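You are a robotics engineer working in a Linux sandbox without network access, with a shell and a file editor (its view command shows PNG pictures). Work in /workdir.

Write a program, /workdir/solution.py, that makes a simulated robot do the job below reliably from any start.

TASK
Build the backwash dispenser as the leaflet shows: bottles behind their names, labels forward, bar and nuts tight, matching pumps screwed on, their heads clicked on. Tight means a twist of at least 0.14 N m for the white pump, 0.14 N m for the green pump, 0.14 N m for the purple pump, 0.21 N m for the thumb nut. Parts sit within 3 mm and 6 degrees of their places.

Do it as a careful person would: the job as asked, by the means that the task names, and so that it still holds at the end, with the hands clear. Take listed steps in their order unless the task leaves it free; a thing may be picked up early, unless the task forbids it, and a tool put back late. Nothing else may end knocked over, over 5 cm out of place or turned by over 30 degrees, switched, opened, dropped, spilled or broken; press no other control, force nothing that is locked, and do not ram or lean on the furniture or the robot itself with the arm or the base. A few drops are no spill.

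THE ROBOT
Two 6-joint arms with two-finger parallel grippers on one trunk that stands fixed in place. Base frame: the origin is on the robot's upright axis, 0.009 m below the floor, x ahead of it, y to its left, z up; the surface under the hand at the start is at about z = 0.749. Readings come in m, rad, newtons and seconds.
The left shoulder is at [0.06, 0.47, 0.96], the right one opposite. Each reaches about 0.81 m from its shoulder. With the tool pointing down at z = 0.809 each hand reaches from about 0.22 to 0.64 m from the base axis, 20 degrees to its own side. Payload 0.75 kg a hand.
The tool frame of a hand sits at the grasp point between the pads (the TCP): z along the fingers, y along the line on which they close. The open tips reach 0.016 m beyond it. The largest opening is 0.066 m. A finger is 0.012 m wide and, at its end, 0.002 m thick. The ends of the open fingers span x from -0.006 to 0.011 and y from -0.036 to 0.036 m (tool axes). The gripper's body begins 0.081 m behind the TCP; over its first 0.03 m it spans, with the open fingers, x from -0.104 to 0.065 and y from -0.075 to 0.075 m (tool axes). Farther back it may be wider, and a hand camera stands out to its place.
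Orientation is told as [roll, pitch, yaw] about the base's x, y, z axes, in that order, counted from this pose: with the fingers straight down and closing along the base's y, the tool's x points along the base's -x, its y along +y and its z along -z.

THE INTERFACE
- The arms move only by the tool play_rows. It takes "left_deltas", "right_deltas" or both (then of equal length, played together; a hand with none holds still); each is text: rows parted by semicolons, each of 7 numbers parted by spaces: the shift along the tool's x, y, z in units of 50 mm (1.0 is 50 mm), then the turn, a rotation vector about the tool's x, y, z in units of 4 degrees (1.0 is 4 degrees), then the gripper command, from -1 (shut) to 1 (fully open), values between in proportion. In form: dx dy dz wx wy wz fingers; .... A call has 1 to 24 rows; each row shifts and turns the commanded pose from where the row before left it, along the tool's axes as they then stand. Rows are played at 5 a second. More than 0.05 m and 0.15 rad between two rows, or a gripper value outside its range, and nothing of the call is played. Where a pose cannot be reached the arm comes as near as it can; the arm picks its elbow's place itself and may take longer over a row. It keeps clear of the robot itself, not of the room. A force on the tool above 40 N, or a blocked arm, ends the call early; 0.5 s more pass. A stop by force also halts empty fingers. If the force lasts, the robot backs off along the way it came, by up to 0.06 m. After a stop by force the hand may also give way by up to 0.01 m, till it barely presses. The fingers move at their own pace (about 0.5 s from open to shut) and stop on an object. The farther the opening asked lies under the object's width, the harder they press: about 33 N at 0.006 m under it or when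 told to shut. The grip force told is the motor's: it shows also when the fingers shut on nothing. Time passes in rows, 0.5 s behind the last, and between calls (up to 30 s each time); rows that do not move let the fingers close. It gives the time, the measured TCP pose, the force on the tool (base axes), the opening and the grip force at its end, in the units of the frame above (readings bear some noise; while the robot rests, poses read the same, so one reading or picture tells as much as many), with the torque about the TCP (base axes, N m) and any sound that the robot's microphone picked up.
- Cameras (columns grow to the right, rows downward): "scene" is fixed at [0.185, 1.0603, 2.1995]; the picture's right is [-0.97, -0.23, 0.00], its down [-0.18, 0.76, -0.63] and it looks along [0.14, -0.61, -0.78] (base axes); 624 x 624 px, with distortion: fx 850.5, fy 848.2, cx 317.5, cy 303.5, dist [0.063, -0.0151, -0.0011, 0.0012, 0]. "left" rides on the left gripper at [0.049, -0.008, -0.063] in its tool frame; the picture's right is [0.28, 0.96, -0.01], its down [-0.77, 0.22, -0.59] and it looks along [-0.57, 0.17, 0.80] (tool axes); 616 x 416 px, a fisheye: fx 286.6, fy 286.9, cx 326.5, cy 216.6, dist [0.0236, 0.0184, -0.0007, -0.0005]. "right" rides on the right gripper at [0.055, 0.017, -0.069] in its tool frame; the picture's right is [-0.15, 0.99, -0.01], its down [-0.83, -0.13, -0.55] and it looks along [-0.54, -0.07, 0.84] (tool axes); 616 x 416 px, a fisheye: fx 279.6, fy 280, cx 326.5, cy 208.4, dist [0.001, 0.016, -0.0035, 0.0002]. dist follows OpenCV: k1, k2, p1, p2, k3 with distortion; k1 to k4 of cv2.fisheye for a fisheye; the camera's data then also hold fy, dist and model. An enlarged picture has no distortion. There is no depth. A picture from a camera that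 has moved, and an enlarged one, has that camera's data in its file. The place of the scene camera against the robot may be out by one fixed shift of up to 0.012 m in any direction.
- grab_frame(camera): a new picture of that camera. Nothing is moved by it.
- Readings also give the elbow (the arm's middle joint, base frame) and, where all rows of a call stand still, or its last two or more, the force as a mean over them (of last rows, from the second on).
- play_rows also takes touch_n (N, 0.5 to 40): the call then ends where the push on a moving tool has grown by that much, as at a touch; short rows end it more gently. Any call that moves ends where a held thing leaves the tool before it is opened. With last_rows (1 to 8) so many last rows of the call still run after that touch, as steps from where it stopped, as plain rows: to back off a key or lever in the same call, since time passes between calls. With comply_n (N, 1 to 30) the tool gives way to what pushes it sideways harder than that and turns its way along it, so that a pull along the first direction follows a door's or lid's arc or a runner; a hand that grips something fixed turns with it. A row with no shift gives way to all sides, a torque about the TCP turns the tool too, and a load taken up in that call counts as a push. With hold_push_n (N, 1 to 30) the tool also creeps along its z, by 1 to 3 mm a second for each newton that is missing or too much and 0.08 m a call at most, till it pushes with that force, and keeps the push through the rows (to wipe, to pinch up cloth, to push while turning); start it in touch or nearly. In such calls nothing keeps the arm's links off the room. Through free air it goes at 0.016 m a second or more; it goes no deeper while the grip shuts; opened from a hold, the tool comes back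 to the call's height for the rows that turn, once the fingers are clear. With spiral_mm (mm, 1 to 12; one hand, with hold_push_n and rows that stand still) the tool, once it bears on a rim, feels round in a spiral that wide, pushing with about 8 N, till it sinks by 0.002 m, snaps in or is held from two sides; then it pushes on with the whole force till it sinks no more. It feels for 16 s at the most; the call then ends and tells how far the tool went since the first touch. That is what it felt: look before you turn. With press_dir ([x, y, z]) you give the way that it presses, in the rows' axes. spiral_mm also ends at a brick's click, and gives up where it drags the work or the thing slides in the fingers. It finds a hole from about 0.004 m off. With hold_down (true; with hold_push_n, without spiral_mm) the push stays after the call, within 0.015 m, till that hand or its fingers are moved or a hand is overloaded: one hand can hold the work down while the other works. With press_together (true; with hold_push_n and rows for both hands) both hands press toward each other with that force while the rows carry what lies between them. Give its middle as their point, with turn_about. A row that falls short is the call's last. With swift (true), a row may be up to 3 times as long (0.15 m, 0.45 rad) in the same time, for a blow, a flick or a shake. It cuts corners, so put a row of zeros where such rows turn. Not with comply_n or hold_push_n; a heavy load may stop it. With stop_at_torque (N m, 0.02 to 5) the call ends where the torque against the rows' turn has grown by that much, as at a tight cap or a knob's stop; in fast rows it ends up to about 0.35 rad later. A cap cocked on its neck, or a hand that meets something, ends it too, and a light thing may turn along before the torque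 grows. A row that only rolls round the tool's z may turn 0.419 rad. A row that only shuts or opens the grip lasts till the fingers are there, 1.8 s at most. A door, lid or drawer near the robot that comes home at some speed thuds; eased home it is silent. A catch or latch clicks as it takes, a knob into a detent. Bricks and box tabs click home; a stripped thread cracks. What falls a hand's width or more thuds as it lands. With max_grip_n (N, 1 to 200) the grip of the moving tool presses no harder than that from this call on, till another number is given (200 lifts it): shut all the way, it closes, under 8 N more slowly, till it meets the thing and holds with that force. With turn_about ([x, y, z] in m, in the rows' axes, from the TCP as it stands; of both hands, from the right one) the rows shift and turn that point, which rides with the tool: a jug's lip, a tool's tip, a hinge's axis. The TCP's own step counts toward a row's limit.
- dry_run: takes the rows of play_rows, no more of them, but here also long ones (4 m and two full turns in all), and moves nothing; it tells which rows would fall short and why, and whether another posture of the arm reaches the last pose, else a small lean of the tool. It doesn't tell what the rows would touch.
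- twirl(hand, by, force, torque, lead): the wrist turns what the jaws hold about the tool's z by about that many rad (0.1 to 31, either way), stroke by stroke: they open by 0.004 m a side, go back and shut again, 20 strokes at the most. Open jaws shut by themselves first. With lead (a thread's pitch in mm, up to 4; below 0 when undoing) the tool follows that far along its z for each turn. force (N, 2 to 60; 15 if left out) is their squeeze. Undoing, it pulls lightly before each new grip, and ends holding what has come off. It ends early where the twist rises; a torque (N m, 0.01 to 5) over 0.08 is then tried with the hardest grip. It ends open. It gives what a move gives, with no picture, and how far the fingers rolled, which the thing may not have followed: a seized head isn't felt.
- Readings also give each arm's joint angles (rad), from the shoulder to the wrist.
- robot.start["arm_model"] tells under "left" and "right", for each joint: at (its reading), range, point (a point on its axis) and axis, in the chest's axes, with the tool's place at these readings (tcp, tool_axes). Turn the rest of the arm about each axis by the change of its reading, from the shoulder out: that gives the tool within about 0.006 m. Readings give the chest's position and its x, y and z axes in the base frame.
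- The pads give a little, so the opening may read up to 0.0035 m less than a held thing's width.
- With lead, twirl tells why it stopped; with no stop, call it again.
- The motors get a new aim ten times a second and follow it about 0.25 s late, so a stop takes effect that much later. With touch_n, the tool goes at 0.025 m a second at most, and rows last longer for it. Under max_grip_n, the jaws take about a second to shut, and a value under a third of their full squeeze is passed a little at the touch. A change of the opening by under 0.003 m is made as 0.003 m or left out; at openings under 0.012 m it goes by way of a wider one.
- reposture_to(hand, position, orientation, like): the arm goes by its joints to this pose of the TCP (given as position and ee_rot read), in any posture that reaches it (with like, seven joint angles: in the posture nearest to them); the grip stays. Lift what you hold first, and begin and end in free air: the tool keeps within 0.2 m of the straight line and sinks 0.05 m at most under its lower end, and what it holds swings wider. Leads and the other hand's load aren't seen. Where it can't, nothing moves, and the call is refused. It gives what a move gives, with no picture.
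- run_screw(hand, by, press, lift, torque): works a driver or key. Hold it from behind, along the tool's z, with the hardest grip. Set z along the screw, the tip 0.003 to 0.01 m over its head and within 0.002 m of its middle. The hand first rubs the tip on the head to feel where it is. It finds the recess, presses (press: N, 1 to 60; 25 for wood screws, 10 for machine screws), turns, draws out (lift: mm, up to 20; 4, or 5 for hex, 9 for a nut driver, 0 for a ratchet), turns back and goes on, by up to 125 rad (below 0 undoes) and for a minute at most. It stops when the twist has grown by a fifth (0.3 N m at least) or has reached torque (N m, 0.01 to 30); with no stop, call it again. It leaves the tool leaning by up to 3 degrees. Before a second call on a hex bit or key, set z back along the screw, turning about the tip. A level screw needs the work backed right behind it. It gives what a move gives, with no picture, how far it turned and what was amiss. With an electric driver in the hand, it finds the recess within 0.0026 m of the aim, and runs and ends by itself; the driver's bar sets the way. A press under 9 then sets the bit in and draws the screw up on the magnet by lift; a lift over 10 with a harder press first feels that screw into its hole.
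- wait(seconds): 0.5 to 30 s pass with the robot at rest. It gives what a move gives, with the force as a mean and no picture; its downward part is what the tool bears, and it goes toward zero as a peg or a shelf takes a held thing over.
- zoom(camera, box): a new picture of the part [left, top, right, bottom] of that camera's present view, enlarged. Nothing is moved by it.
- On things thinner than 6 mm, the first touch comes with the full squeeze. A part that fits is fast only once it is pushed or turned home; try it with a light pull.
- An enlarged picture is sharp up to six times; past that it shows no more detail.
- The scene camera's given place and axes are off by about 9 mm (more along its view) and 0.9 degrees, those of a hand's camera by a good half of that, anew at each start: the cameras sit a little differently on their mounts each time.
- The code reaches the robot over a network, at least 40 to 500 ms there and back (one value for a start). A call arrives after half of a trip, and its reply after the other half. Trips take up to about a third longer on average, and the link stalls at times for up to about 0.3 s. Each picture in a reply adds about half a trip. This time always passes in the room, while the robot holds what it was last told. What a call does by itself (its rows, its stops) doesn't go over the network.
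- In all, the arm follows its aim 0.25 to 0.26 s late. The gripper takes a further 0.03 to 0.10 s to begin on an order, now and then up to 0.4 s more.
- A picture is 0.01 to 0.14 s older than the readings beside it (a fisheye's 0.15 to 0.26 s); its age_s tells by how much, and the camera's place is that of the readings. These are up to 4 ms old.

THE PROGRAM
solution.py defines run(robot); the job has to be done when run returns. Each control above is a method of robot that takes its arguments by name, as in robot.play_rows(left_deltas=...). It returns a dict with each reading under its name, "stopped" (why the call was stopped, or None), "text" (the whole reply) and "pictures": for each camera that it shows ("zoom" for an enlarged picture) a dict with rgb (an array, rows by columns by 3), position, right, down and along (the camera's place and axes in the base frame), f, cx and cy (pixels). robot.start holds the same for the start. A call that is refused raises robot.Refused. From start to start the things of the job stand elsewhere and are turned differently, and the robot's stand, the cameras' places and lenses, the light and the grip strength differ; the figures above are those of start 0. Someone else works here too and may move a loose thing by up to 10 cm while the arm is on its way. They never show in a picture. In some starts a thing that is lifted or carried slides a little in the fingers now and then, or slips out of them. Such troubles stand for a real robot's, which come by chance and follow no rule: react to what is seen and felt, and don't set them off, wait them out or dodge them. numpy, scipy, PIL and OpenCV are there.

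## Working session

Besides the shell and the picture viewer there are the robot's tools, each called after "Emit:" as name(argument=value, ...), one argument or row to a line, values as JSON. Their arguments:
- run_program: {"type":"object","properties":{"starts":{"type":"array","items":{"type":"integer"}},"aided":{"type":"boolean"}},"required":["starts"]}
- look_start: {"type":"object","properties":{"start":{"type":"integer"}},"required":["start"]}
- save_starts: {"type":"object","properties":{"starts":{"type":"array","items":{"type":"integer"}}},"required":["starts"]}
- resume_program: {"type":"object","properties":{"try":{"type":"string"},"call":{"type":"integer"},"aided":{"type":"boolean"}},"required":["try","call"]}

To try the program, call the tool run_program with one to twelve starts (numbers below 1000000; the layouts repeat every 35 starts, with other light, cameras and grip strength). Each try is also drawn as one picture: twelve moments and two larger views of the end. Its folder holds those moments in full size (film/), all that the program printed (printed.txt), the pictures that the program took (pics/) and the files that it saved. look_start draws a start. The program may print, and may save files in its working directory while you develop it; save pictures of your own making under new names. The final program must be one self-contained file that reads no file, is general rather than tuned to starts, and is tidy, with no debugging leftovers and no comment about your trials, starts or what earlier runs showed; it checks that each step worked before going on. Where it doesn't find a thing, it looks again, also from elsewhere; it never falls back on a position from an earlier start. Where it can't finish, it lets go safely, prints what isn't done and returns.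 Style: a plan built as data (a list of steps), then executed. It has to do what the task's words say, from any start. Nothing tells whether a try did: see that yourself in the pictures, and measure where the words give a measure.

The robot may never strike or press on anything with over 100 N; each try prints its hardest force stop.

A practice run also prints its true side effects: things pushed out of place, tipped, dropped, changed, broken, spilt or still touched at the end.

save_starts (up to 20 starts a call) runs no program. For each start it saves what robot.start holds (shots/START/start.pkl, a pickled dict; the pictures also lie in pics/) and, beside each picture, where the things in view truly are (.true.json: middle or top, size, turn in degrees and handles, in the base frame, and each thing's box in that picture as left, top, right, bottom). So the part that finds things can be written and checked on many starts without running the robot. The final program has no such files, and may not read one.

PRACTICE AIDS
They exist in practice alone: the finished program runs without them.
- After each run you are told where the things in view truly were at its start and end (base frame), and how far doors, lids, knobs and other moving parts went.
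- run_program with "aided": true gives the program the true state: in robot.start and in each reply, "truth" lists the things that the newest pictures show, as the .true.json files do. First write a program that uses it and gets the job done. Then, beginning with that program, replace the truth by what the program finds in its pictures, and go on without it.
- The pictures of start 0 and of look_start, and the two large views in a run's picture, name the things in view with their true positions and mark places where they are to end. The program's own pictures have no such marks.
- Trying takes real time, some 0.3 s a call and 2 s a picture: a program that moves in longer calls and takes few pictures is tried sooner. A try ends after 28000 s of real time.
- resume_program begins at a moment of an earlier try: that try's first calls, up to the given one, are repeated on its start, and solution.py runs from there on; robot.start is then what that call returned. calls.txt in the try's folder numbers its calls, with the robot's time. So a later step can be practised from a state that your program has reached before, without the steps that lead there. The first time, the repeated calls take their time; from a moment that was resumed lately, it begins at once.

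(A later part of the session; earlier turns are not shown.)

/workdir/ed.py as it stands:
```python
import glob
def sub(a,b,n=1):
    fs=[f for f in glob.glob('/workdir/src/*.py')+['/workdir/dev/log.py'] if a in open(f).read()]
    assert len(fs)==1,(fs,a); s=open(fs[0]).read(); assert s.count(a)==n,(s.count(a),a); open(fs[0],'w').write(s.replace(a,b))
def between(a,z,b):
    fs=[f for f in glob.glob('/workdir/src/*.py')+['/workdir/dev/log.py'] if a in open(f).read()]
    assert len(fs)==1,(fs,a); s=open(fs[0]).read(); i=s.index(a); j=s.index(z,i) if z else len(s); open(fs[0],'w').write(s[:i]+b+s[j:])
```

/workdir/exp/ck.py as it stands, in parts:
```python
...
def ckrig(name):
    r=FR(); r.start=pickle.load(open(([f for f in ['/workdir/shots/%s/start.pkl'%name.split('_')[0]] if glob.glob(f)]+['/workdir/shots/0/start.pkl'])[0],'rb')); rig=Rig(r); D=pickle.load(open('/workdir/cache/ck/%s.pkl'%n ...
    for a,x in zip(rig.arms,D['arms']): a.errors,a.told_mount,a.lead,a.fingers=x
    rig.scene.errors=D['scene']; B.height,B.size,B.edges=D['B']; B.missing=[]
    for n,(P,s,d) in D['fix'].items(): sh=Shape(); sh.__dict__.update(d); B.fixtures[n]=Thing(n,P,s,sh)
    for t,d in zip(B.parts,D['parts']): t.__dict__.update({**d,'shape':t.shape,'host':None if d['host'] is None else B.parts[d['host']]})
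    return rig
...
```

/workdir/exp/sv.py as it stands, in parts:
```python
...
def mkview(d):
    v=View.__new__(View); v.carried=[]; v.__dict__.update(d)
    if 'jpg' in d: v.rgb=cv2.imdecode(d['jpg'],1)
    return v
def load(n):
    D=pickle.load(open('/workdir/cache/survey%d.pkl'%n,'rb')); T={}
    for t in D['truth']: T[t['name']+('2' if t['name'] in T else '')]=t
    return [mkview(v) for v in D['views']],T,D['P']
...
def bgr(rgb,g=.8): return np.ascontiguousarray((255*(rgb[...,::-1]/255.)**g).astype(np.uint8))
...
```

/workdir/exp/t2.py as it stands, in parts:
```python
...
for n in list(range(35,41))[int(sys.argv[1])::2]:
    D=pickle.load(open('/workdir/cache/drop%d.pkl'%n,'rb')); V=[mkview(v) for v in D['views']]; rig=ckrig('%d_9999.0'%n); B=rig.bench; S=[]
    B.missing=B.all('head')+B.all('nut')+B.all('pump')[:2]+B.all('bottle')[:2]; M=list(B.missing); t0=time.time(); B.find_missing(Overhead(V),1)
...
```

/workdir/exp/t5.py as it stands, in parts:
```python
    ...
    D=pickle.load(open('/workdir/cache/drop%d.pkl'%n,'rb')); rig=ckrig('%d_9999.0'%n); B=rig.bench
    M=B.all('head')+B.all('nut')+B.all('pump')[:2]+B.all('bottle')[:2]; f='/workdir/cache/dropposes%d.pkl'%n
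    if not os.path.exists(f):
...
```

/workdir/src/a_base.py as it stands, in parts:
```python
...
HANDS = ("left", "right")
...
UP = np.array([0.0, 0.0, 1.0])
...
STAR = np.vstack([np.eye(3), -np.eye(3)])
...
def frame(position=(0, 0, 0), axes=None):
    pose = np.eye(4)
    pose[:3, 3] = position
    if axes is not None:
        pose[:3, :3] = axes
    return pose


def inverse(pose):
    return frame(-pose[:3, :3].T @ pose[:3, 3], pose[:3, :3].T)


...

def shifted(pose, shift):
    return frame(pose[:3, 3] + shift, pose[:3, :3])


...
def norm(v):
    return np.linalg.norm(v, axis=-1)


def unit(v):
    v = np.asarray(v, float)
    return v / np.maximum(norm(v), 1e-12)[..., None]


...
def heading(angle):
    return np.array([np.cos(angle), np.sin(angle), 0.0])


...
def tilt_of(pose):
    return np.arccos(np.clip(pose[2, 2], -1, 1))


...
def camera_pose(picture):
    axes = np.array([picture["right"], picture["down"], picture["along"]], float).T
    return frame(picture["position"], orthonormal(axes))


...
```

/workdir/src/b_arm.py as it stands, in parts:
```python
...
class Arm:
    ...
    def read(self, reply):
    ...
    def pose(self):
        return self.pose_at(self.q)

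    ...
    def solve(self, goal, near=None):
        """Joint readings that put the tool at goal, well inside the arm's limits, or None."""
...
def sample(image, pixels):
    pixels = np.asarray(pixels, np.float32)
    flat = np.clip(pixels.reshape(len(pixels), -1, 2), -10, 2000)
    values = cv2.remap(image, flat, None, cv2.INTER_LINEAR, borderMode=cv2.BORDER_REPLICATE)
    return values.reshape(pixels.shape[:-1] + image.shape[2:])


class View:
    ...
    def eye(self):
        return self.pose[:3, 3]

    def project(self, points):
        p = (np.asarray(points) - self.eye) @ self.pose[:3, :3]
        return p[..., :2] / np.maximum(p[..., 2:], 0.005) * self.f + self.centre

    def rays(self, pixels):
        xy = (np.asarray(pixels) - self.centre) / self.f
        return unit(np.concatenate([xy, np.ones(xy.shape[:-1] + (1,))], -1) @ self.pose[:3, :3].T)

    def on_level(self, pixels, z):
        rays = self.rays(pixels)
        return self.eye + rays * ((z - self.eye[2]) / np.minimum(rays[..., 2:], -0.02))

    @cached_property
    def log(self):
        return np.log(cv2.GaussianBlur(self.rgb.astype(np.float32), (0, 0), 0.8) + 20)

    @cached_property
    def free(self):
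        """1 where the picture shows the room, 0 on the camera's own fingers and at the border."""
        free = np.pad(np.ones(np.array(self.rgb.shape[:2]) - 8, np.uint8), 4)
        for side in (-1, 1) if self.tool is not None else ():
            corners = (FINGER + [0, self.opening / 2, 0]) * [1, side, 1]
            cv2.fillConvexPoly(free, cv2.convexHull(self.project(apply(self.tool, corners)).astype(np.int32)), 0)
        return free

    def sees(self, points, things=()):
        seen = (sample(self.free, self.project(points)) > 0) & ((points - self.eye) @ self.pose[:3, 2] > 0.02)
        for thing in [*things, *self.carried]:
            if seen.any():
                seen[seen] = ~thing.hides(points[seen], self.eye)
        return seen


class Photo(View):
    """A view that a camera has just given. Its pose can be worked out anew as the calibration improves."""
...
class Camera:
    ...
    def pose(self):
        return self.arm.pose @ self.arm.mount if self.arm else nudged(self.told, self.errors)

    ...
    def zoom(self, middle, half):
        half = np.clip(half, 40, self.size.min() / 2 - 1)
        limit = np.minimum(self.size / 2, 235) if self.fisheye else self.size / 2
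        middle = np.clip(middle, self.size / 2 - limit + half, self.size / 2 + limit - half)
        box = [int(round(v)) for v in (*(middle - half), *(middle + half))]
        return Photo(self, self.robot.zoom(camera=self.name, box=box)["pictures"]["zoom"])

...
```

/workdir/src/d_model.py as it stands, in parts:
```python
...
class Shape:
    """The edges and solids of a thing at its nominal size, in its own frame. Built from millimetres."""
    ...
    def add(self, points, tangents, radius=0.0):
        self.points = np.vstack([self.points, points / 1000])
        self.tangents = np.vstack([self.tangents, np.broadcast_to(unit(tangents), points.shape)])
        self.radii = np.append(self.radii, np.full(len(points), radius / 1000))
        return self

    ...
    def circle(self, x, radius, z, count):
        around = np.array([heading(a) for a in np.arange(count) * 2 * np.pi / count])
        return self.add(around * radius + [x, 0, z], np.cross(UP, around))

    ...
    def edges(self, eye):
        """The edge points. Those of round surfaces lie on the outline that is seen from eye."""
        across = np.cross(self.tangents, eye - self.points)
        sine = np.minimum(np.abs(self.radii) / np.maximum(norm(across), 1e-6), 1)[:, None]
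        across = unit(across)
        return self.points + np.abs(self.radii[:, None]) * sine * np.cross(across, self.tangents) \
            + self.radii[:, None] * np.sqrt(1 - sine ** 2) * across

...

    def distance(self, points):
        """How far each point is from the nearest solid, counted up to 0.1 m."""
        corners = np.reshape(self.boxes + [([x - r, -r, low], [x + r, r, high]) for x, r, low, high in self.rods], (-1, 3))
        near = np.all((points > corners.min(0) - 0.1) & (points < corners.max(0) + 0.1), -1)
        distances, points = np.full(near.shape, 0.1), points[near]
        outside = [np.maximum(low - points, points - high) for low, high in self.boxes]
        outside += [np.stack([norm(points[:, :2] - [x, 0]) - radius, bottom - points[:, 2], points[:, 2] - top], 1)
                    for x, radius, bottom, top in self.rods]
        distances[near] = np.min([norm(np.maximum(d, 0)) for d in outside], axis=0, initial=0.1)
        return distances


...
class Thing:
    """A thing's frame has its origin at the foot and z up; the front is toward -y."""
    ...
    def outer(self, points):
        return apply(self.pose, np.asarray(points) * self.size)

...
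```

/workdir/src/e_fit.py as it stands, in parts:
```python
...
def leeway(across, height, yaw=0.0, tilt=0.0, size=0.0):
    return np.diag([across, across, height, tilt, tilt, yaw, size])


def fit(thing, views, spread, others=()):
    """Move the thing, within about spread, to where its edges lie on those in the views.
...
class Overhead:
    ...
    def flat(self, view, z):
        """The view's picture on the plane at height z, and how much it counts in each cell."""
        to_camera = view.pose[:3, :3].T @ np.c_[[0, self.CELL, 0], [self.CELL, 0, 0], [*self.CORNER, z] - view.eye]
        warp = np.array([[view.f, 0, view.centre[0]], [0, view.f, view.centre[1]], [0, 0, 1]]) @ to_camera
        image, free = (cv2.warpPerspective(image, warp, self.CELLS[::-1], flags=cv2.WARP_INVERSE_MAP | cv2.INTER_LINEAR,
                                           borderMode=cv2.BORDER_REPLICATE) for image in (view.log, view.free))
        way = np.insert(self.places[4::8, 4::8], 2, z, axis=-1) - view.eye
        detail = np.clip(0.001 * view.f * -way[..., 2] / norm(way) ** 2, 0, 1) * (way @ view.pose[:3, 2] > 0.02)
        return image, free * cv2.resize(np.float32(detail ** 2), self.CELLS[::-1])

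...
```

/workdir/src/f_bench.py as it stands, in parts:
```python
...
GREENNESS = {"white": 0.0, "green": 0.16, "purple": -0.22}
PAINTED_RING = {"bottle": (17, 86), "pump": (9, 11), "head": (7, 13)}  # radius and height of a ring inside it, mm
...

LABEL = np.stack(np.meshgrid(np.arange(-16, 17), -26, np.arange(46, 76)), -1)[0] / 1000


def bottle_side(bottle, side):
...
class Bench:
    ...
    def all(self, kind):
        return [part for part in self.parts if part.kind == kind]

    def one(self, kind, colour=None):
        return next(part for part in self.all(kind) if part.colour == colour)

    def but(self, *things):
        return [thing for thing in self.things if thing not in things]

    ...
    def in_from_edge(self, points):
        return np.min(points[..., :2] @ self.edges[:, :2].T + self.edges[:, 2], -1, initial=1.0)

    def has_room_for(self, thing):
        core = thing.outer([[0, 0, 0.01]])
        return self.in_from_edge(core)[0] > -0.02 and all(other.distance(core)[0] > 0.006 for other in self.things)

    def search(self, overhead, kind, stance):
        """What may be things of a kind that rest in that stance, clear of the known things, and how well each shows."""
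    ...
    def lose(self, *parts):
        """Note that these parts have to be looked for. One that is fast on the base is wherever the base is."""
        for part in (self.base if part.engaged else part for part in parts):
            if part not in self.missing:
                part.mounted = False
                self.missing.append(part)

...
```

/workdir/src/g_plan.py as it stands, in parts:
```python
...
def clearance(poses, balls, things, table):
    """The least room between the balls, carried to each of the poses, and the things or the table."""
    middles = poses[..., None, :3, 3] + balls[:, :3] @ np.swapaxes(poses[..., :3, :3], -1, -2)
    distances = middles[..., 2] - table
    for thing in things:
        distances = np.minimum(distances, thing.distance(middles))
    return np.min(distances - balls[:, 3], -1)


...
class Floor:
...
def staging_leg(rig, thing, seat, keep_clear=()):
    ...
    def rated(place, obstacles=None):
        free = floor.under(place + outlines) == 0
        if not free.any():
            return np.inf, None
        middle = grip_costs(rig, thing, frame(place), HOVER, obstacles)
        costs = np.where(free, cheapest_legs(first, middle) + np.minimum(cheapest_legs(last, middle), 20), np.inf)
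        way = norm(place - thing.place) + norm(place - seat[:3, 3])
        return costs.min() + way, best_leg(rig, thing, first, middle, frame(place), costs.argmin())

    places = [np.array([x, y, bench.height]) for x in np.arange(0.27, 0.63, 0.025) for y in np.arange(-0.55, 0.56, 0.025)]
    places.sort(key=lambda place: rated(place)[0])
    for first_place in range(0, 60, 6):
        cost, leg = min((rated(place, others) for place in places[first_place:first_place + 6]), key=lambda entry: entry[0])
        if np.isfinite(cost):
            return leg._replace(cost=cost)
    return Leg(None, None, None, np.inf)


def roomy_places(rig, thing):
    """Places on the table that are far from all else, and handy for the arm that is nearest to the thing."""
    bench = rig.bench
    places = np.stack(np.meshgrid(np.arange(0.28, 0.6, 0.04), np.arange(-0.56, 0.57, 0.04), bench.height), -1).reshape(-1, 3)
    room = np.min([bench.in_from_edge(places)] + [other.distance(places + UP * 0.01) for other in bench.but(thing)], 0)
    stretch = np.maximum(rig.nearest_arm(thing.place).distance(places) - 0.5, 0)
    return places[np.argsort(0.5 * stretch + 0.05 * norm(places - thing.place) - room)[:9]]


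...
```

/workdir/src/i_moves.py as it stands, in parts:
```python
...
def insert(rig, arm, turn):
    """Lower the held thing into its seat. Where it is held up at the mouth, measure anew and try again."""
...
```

```bash
cd /workdir && cat > exp/cases.py <<'E'
# builds offline cases (first survey after each drop) from runs
exec(open('/workdir/exp/ck.py').read())
import json,re,os
def case_views(rig,d,lo,hi):
    calls=[int(l.split()[0]) for l in open(d+'/calls.txt') if 'zoom' in l]; fs=sorted(glob.glob(d+'/pics/*zoom.json'),key=lambda f:int(f.split('/')[-1].split('_')[0])); V=[]
    for n,f in zip(calls[-len(fs):],fs):
        if lo<n and len(V)<hi:
            p=json.load(open(f)); p['rgb']=cv2.imread(f[:-4]+'png')[...,::-1]
            if p['position'][2]>1.4: cam=rig.scene
            else:
                a=rig.arms[len(V)>=4]; g=camera_pose(p)@inverse(a.told_mount); a.q=a.chain.solve(g,a.solve(g) if a.solve(g) is not None else a.q); a.width=W[len(V)>=4]; cam=a.camera
            V.append(Photo(cam,p))
    return V
for d in sorted(sum([glob.glob('/workdir/runs/%s_start*'%a) for a in sys.argv[1:]],[])):
    s=d.split('start')[-1]; trail=pickle.load(open(d+'/trail.pkl','rb')); lost=None
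    for l in open(d+'/log.txt'):
        if not l[0].isdigit(): continue
        n=int(l.split('/')[0]); t=float(l.split()[0].split('/')[1])
        if ' STEP ' in l: tk=t; lost=None
        m=re.search(r' pick (.*?) (left|right)',l)
        if m: hand=m[2]
        m=re.search(r'the (.*) slipped',l)
        if m: lost=m[1]
        if 'look_for' in l and lost:
            f=min(glob.glob('/workdir/cache/ck/%s_*.pkl'%s),key=lambda f:abs(float(f.split('_')[-1][:-4])-tk)); ck=f.split('/')[-1][:-4]; rig=ckrig(ck); W=[.066*(h!=hand) for h in HANDS]
            V=case_views(rig,d,n,14); T={}
            for k,tr in trail:
                if n<k<n+27:
                    for x in tr: T[x['name']]=x
            tt=[x for nm,x in T.items() if nm.endswith(lost.split()[-1]) and lost.split()[0] in nm]
            if lost!='nut' and lost!='bar' and tt:
                pickle.dump(dict(ck=ck,lost=lost,truth=tt[0],views=[dict(jpg=cv2.imencode('.png',v.rgb)[1],f=v.f,centre=v.centre,pose=v.pose,tool=v.tool,opening=getattr(v,'opening',0)) for v in V]),open('/workdir/cache/case_%s_%d.pkl'%(d.split('/')[-1],n),'wb')); print(s,n,lost,tt[0]['centre'],tt[0]['tilt'])
            lost=None
E
python3 exp/cases.py 042; cat >> exp/ck.py <<'E'
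def loadcase(f):
    D=pickle.load(open(f,'rb')); rig=ckrig(D['ck']); c,k=D['lost'].split(); p=rig.bench.one(k,c); rig.bench.missing=[p]; p.mounted=False
    return rig,p,[mkview(v) for v in D['views']],D['truth']
CASES=sorted(glob.glob('/workdir/cache/case_*.pkl'))
MID={'bottle':[0,0,.059],'pump':[0,0,-.0254],'head':[0,-.0112,.0105],'nut':[0,0,.007]}
E
cat > exp/t7.py <<'E'
exec(open('/workdir/exp/ck.py').read())
rows=[]
for f in CASES:
    if 'pump' not in pickle.load(open(f,'rb'))['lost']: continue
    rig,p,V,t=loadcase(f); c=np.array(t['centre']); ims=[]
    for v in list({tuple(v.eye):v for v in sorted([v for v in V if v.sees(c+STAR*.03).all()],key=lambda v:-v.f/norm(v.eye-c))}.values())[:5]:
        x=v.project(c); h=.085*v.f/norm(v.eye-c); k=220/2/h; o=x-h
        ims.append(cv2.warpAffine(bgr(v.rgb),np.array([[k,0,-o[0]*k],[0,k,-o[1]*k]]),(220,220),flags=cv2.INTER_CUBIC))
    rows.append(np.hstack(ims+[ims[0]*0]*(5-len(ims))))
cv2.imwrite('/workdir/v/c.png',np.vstack(rows))
E
python3 exp/t7.py
```

```text
51 222 green bottle [0.337, 0.285, 0.773] 88
51 442 purple bottle [0.364, 0.052, 0.781] 117
53 179 white bottle [0.303, 0.055, 0.791] 90
55 352 green bottle [0.63, 0.576, 0.757] 90
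55 965 white pump [0.406, -0.113, 0.75] 73
55 1095 green pump [0.621, -0.143, 0.748] 90
55 1300 purple pump [0.453, -0.17, 0.748] 90
60 538 purple bottle [0.62, 0.227, 0.794] 0
61 769 white pump [0.355, 0.041, 0.834] 8
63 300 white bottle [0.292, 0.243, 0.774] 90
63 516 green bottle [0.57, 0.254, 0.805] 0
63 625 purple bottle [0.352, 0.108, 0.785] 104
66 486 green bottle [0.484, 0.154, 0.776] 90
66 673 purple bottle [0.355, 0.086, 0.831] 9
67 441 white bottle [0.468, 0.236, 0.781] 81
```

View /workdir/v/c.png

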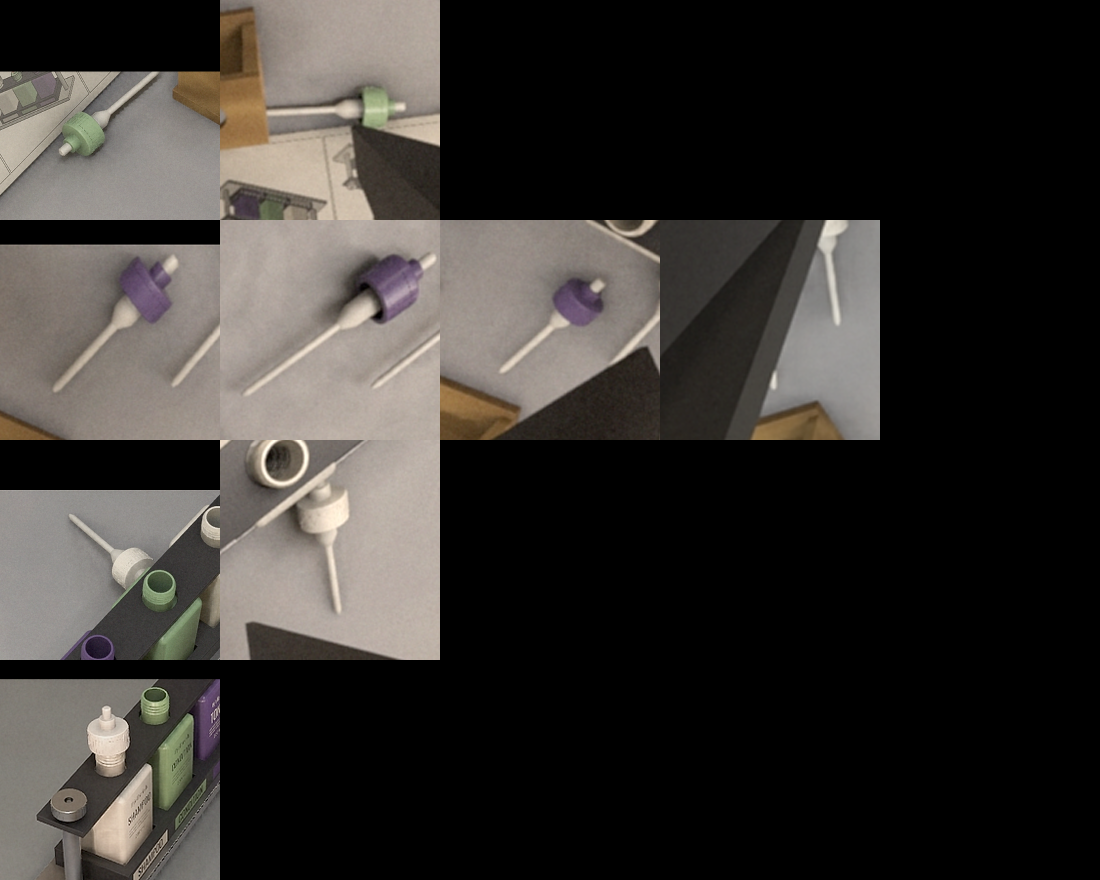

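```bash
cd /workdir && cat > exp/t8.py <<'E'
exec(open('/workdir/exp/ck.py').read())
np.set_printoptions(precision=2)
M=np.array([[1/3,1/3,1/3],[-.5,1,-.5],[1,0,-1]]).T
def tablecol(B,v):
    P=np.stack(np.meshgrid(np.arange(.25,.7,.02),np.arange(-.6,.6,.02),B.height),-1).reshape(-1,3); P=P[B.in_from_edge(P)>.01]; P=P[v.sees(P,B.things)]
    return np.median(sample(v.log,v.project(P)),0),sample(v.log,v.project(P))
seen=set()
for f in CASES+['drop%d'%n for n in range(35,41)]:
    if 'case' in f:
        if f.split('_')[2] in seen: continue
        seen.add(f.split('_')[2]); rig,p,V,t=loadcase(f); B=rig.bench
    else:
        n=int(f[4:]); rig=ckrig('%d_9999.0'%n); B=rig.bench; V=[mkview(v) for v in pickle.load(open('/workdir/cache/drop%d.pkl'%n,'rb'))['views']]
        for m,P in zip(B.all('head')+B.all('nut')+B.all('pump')[:2]+B.all('bottle')[:2],pickle.load(open('/workdir/cache/dropposes%d.pkl'%n,'rb'))):
            if P is None: B.missing.append(m)
            else: m.pose=P
    TC=[tablecol(B,v) for v in V]; out=f[-12:]+' T%s'%(np.percentile(np.abs(np.vstack([b-a for a,b in TC])@M),80,axis=0))
    for c in GREENNESS:
        X=[]
        for th in B.things:
            if th.colour==c:
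                ring=th.outer(Shape().circle(0,*PAINTED_RING[th.kind],12).points)
                for v,(tc,_) in zip(V,TC): X.append(((sample(v.log,v.project(ring))-tc)@M)[v.sees(ring,B.but(th))])
        X=np.vstack(X); m=np.median(X,0); out+=' %s%s%s'%(c[0],m,np.percentile(np.abs(X-m),80,axis=0))
    print(re.sub(' +',' ',out).replace('0.','.') if (re:=__import__('re')) else 0)
E
python3 exp/t8.py
```

```text
rt51_222.pkl T[.21 .01 .02] w[.25 .01 .08][.91 .01 .02] g[-.03 .18 .08][.54 .07 .02] p[-.39 -.25 -.15][.41 .16 .13]
rt53_179.pkl T[.23 .01 .02] w[.35 .02 .07][.33 .01 .02] g[-.05 .19 .08][.41 .04 .03] p[-.41 -.2 -.15][.47 .21 .22]
t55_1095.pkl T[.17 .01 .02] w[.36 .02 .08][.25 .01 .02] g[.01 .2 .06][.16 .02 .02] p[-.34 -.25 -.18][.16 .05 .03]
rt60_538.pkl T[.19 .01 .01] w[.36 .01 .06][.19 .01 .02] g[-.04 .18 .08][.16 .03 .02] p[-.37 -.23 -.18][.27 .08 .05]
rt61_769.pkl T[.09 .01 .02] w[ .55 -.01 .05][.54 . .04] g[.09 .18 .08][.24 .03 .05] p[-.21 -.26 -.18][.33 .08 .05]
rt63_30.pkl T[.18 .01 .02] w[.5 . .07][.18 . .02] g[.07 .19 .08][.38 .03 .02] p[-.24 -.27 -.22][.25 .07 .07]
rt66_486.pkl T[.26 .01 .03] w[.4 .02 .08][.7 .01 .03] g[.03 .2 .06][.36 .04 .02] p[-.3 -.25 -.16][.22 .05 .03]
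rt67_441.pkl T[.2 .01 .02] w[.24 .01 .07][1.26 .02 .03] g[-.17 .2 .08][.51 .08 .03] p[-.43 -.26 -.19][.43 .08 .06]
drop35 T[.11 .01 .03] w[.41 .03 .12][.2 .01 .05] g[.07 .24 .09][.28 .03 .04] p[-.26 -.28 -.18][.26 .05 .06]
drop36 T[.14 .01 .01] w[ .38 -. .08][.14 .01 .01] g[-.34 .17 .06][.5 .03 .03] p[-.46 -.24 -.16][.36 .05 .05]
drop37 T[.13 .01 .01] w[.4 .01 .08][.47 .01 .02] g[.13 .2 .07][.54 .02 .02] p[-.28 -.28 -.2 ][.25 .05 .04]
drop38 T[.14 .01 .01] w[.28 .01 .07][.13 . .06] g[-.26 .19 .09][.44 .03 .02] p[-.45 -.24 -.18][.35 .05 .03]
drop39 T[.14 .01 .01] w[.31 . .06][.17 .04 .11] g[-. .21 .1 ][.26 .03 .04] p[-.4 -.3 -.21][.27 .03 .04]
drop40 T[.12 .01 .01] w[.32 .02 .08][.21 .02 .09] g[-.17 .21 .09][.31 .04 .03] p[-.34 -.27 -.2 ][.21 .06 .04]
```

```bash
cd /workdir && cat > /tmp/e.py <<'E'
from ed import *
sub('''    def distance(self, points):
        """How far each point is from the nearest solid, counted up to 0.1 m."""
        corners = np.reshape(self.boxes + [([x - r, -r, low], [x + r, r, high]) for x, r, low, high in self.rods], (-1, 3))
''','''    @cached_property
    def hulls(self):
        """For each solid, points that span it."""
        ring = np.array([heading(angle) for angle in np.arange(8) * np.pi / 4])
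        return [np.array(list(itertools.product(*zip(low, high)))) for low, high in self.boxes] \\
            + [np.vstack([radius * ring + [x, 0, z] for z in ends]) for x, radius, *ends in self.rods]

    def distance(self, points):
        """How far each point is from the nearest solid, counted up to 0.1 m."""
        corners = np.vstack(self.hulls)
''')
sub('''

LABEL = np.stack''','''

TINTS = np.float32([[1 / 3, 1 / 3, 1 / 3], [-0.5, 1, -0.5], [1, 0, -1]]).T  # brighter, greener, redder
PAINTS = {"white": (0.35, 0.01, 0.075), "green": (-0.05, 0.19, 0.08), "purple": (-0.35, -0.26, -0.18)}  # than the table


class Stain:
    """For each cell of the room over the table, how surely the views show a paint there that no known thing explains."""

    CELL = 0.004
    CELLS = (170, 360, 44)

    def __init__(self, bench, views, colour):
        self.corner = np.array([0.15, -0.72, bench.height - self.CELL])
        self.cells = np.zeros(self.CELLS, np.float32)
        table = bench.places(0.02)
        for view in views:
            votes = self.votes(view, colour, table[view.sees(table, bench.things)], bench.things)
            votes /= sum(norm(other.eye - view.eye) < 0.001 for other in views) ** 0.3
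            for level in range(1, self.CELLS[2]):
                corner = self.corner + UP * level * self.CELL
                self.cells[..., level] += view.from_above(votes, corner, self.CELL, self.CELLS[:2])
        self.cells = np.clip(self.cells / 3, -1, 1)

    @staticmethod
    def votes(view, colour, table, things):
        def likeness(paint):
            return np.exp(-0.5 * np.sum(((tint - paint) / ([0.18, 0.02, 0.025] + 0.22 * np.abs(paint))) ** 2, -1))

        if len(table) < 20:
            return np.zeros(view.free.shape, np.float32)
        tint = (view.log - np.median(sample(view.log, view.project(table)), 0)) @ TINTS
        painted = likeness(PAINTS[colour])
        painted /= painted + likeness(np.zeros(3)) + 0.01
        covered, explained = np.zeros((2, *painted.shape), np.uint8)
        for thing in things:
            for hull in thing.shape.hulls:
                for mask in [covered] + [explained] * (thing.colour == colour or thing.kind in ("leaflet", "pump")):
                    cv2.fillConvexPoly(mask, cv2.convexHull(view.project(thing.outer(hull)).astype(np.int32)), 1)
        return np.float32(view.free * (painted * (1 - explained) - (1 - painted) * (1.5 - 1.3 * covered)))

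    def at(self, points):
        return ndimage.map_coordinates(self.cells, np.moveaxis(points - self.corner, -1, 0) / self.CELL, order=1, cval=-1)

    def blots(self, radius, count):
        """The middles of the strongest blots of about that radius."""
        blurred = ndimage.gaussian_filter(np.maximum(self.cells, 0) ** 2, 0.6 * radius / self.CELL, mode="constant")
        peaks = np.argwhere((blurred == ndimage.maximum_filter(blurred, 9)) & (blurred > 0.03))
        return self.corner + self.CELL * peaks[np.argsort(-blurred[tuple(peaks.T)])[:count]]

    def poses(self, points, middle, count):
        """Poses, each unlike the others, that lay the points into the blot at middle."""
        chance, centre = np.random.default_rng(0), np.median(points, 0)
        poses, merits = np.array([frame(middle)] * 300), np.full(300, -np.inf)
        for scatter in np.geomspace(3, 0.04, 60):
            trials = poses.copy()
            trials[:, :3, :3] @= Rotation.from_rotvec(chance.normal(0, scatter, (300, 3))).as_matrix()
            trials[:, :3, 3] += chance.normal(0, 0.02 * min(scatter, 0.3), (300, 3))
            found = self.at(carried(trials, points - centre)).mean(1)
            poses[found > merits], merits = trials[found > merits], np.maximum(found, merits)
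        poses = poses[np.argsort(-merits)] @ frame(-centre)
        return poses[np.sort(np.unique(np.round(5 * poses[:, :3, 2]), axis=0, return_index=True)[1])[:count]]


LABEL = np.stack''')
sub('''def shifted(pose, shift):''','''def carried(poses, points):
    """The points as each of many poses places them."""
    return poses[..., None, :3, 3] + points @ np.swapaxes(poses[..., :3, :3], -1, -2)


def shifted(pose, shift):''')
sub('''    middles = poses[..., None, :3, 3] + balls[:, :3] @ np.swapaxes(poses[..., :3, :3], -1, -2)
''','''    middles = carried(poses, balls[:, :3])
''')
sub('''    def on_level(self, pixels, z):
        rays = self.rays(pixels)
        return self.eye + rays * ((z - self.eye[2]) / np.minimum(rays[..., 2:], -0.02))
''','''    def from_above(self, image, corner, cell, cells):
        """An image of this view's size, cast onto a level grid."""
        to_camera = self.pose[:3, :3].T @ np.c_[[0, cell, 0], [cell, 0, 0], corner - self.eye]
        warp = np.array([[self.f, 0, self.centre[0]], [0, self.f, self.centre[1]], [0, 0, 1]]) @ to_camera
        return cv2.warpPerspective(image, warp, cells[::-1], flags=cv2.WARP_INVERSE_MAP | cv2.INTER_LINEAR,
                                   borderMode=cv2.BORDER_REPLICATE)
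''')
between('''        to_camera = view.pose[:3, :3].T @ np.c_[[0, self.CELL, 0]''','''        way = np.insert(self.places''','''        image, free = (view.from_above(image, [*self.CORNER, z], self.CELL, self.CELLS) for image in (view.log, view.free))
''')
sub('''    def has_room_for(self, thing):''','''    def places(self, spacing):
        """A grid of places on the table."""
        grid = np.stack(np.meshgrid(np.arange(0.27, 0.63, spacing), np.arange(-0.55, 0.56, spacing), self.height), -1)
        return grid[self.in_from_edge(grid) > 0.01]

    def has_room_for(self, thing):''')
sub('''    places = np.stack(np.meshgrid(np.arange(0.28, 0.6, 0.04), np.arange(-0.56, 0.57, 0.04), bench.height), -1).reshape(-1, 3)
''','''    places = bench.places(0.04)
''')
sub('''    places = [np.array([x, y, bench.height]) for x in np.arange(0.27, 0.63, 0.025) for y in np.arange(-0.55, 0.56, 0.025)]
    places.sort(key=lambda place: rated(place)[0])
''','''    places = sorted(bench.places(0.025), key=lambda place: rated(place)[0])
''')
E
grep -c on_level src/*.py | grep -v :0; PYTHONPATH=. python3 /tmp/e.py; cat >> exp/ck.py <<'E'
def allcases():
    for f in CASES: yield f[-12:-4],lambda f=f:loadcase(f)
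    for n in range(35,41):
        for k in (0,1,5,6):
            def g(n=n,k=k):
                rig=ckrig('%d_9999.0'%n); B=rig.bench; D=pickle.load(open('/workdir/cache/drop%d.pkl'%n,'rb')); M=B.all('head')+B.all('nut')+B.all('pump')[:2]+B.all('bottle')[:2]
                for m,P in zip(M,pickle.load(open('/workdir/cache/dropposes%d.pkl'%n,'rb'))):
                    if P is None: B.missing.append(m)
                    else: m.pose=P
                B.lose(M[k]); return rig,M[k],[mkview(v) for v in D['views']],[t for t in D['truth'] if t['name'].endswith(M[k].kind) and M[k].colour in t['name']][0]
            yield 'drop%d_%d'%(n,k),g
E
cat > exp/t9.py <<'E'
exec(open('/workdir/exp/ck.py').read())
for name,g in list(allcases())[int(sys.argv[1])::2]:
    if len(sys.argv)>2 and not __import__('re').search(sys.argv[2],name): continue
    rig,p,V,t=g(); B=rig.bench; c=np.array(t['centre'])
    if c[2]<.5: continue
    t0=time.time(); S=Stain(B,V,p.colour); pts=p.shape.edges(np.array([10.,0,0]))*p.size; cen=np.median(pts,0); pts=pts-.002*unit(pts-cen); bl=S.blots(np.median(norm(pts-cen)),4); t1=time.time()-t0
    k=[i for i,b in enumerate(bl) if norm(b-c)<.045]; out='%s %s t%d blot%s/%d %.0fs'%(name,p,t['tilt'],k,len(bl),t1)
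    if k:
        W=[v for v in V if v.sees(bl[k[0]]+.02*STAR).any()]; R=[]
        for P in S.poses(pts,bl[k[0]],12):
            th=Thing(p.kind,P,p.size); fit(th,W,leeway(.004,.004,.12,.12),B.things); s=fit(th,W,leeway(.0015,.0015,.04,.04),B.things)
            R.append((s,norm(th.outer(MID[p.kind])-c)<.014 and abs(np.degrees(tilt_of(th.pose))-t['tilt'])<6))
        out+=' %.0fs '%(time.time()-t0)+' '.join('%d%s'%(s*100,'*'*ok) for s,ok in R)
    print(out,flush=True)
E
(python3 exp/t9.py 0 > /tmp/a0 2>&1 & python3 exp/t9.py 1 > /tmp/a1 2>&1; wait; cat /tmp/a0 /tmp/a1 | sort -k3,3 | cut -c1-120)
```

```text
src/b_arm.py:1
                                                           ~~~^~~
                                                           ~~~^~~
                                    ~~~~~~~~^^^^^^^^^^^^^^^^^^^^^^^^^^^^^^^^^^^^^
                                    ~~~~~~~~^^^^^^^^^^^^^^^^^^^^^^^^^^^^^^^^^^^^^
    out+=' %.0fs '%(time.time()-t0)+' '.join('%d%s'%(s*100,'*'*ok) for s,ok in R)
    out+=' %.0fs '%(time.time()-t0)+' '.join('%d%s'%(s*100,'*'*ok) for s,ok in R)
    out+=' %.0fs '%(time.time()-t0)+' '.join('%d%s'%(s*100,'*'*ok) for s,ok in R)
    out+=' %.0fs '%(time.time()-t0)+' '.join('%d%s'%(s*100,'*'*ok) for s,ok in R)
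  File "/workdir/exp/t9.py", line 13, in <genexpr>
  File "/workdir/exp/t9.py", line 13, in <genexpr>
  File "/workdir/exp/t9.py", line 13, in <module>
  File "/workdir/exp/t9.py", line 13, in <module>
TypeError: can't multiply sequence by non-int of type 'numpy.bool'
TypeError: can't multiply sequence by non-int of type 'numpy.bool'
Traceback (most recent call last):
Traceback (most recent call last):
```

```bash
cd /workdir && sed -i "s/'\*'\*ok/'*'*int(ok)/" exp/t9.py; (python3 exp/t9.py 0 > /tmp/a0 2>&1 & python3 exp/t9.py 1 > /tmp/a1 2>&1; wait; cat /tmp/a0 /tmp/a1 | sort -k3,3 | cut -c1-120)
```

```text
rt51_222 green bottle t88 blot[0]/1 1s 4s 20 20 16* 16* 20 15* 21 25 16 23 25 18
rt51_442 purple bottle t117 blot[0]/1 1s 4s 24 28 27 29 20 23 68* 17 20 19 17 25
rt53_179 white bottle t90 blot[0]/4 1s 3s 24 28 29 19 24 34 19 24 22 28 31 21
rt55_352 green bottle t90 blot[0]/1 1s 3s 49 52 38 38 29 51 48 35 45 33 50 22
rt60_538 purple bottle t0 blot[]/0 1s
rt63_300 white bottle t90 blot[0]/4 2s 4s 68* 24 29 24 25 33 19 24 19 25 23 29
rt63_516 green bottle t0 blot[0]/1 1s 3s 36 49 41 35 49 30 30 19 26 37 46 35
rt63_625 purple bottle t104 blot[0]/1 1s 4s 41 39 26 21 20 27 22 28 61* 23 38 22
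rt66_486 green bottle t90 blot[0]/1 1s 5s 69* 34* 68* 38* 31 35 38 29 27 39 30 20
rt66_673 purple bottle t9 blot[0]/1 1s 4s 39 19 25 20 35 22 37 21 24 17 22 36
rt67_441 white bottle t81 blot[0]/3 1s 4s 19 28 20 20 22 25 25 18 22 19 25 24
drop35_0 white head t180 blot[2]/4 1s 3s 85* 62 85* 85* 65 65 47 85* 40 39 85* 34
drop35_1 green head t85 blot[0]/4 1s 4s 45 73* 44 40 41 42 43 42 42 72* 42 43
drop36_0 white head t0 blot[]/4 1s
drop36_1 green head t180 blot[0]/2 1s 3s 40 32 39 50 49 37 42 36 41 75* 43 34
drop37_0 white head t85 blot[]/4 1s
drop37_1 green head t180 blot[0]/4 1s 4s 73* 49 40 41 72* 52 44 42 61* 39 37 46
drop38_0 white head t85 blot[1]/4 1s 4s 35 35 32 31 38 32 37 34 32 32 41 38
drop38_1 green head t85 blot[0]/3 1s 4s 54 54 54 54 46 55 33 38 54 22 53 32
drop39_0 white head t85 blot[]/4 1s
drop39_1 green head t180 blot[0]/2 1s 2s 73* 45 74* 40 48 36 37 37 36 45 35 74*
drop40_0 white head t180 blot[3]/4 1s 4s 42 78* 40 41 38 36 28 34 46 29 78* 32
drop40_1 green head t180 blot[0]/3 1s 2s 45 45 45 73* 38 45 65* 65* 46 44 55 33
drop35_5 white pump t90 blot[0]/4 1s 4s 52 74* 41 60 55 54 28 36 32 60 72* 59
drop35_6 green pump t90 blot[0]/3 1s 3s 31 37 38 43 33 32 35 36 34 66* 32 36
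drop36_5 white pump t90 blot[2]/4 1s 3s 60* 60* 41 41 43 39 60* 38 41 43 47 60*
drop37_5 white pump t90 blot[1]/4 1s 4s 27 28 28 28 64* 28 51 34 54 27 25 26
drop37_6 green pump t90 blot[0]/4 1s 2s 27 22 31 27 31 28 30 28 26 25 30 24
drop38_5 white pump t90 blot[1]/4 1s 4s 55* 56* 56* 55* 56* 33 33 31 56* 34 34 34
drop38_6 green pump t90 blot[0]/2 1s 2s 24 20 21 28 38* 22 19 39 39 23 20 39*
drop39_5 white pump t90 blot[]/4 1s
drop39_6 green pump t90 blot[0]/1 1s 2s 33 28 22 28 35 21 31 59* 33 24 32 24
drop40_6 green pump t90 blot[0]/4 1s 2s 32 36 32 26 23 32 33 49 29 29 21 36
rt55_965 white pump t73 blot[3]/4 1s 3s 52 49 51 52 50 48 53 51 52 51 52 49
rt61_769 white pump t8 blot[2]/4 1s 4s 27 27 42* 24 26 29 42 32 29 44 29 27
t55_1095 green pump t90 blot[]/1 1s
t55_1300 purple pump t90 blot[0]/1 1s 4s 53* 21 29 24 26 22 52* 24 33 52* 53* 53*
```

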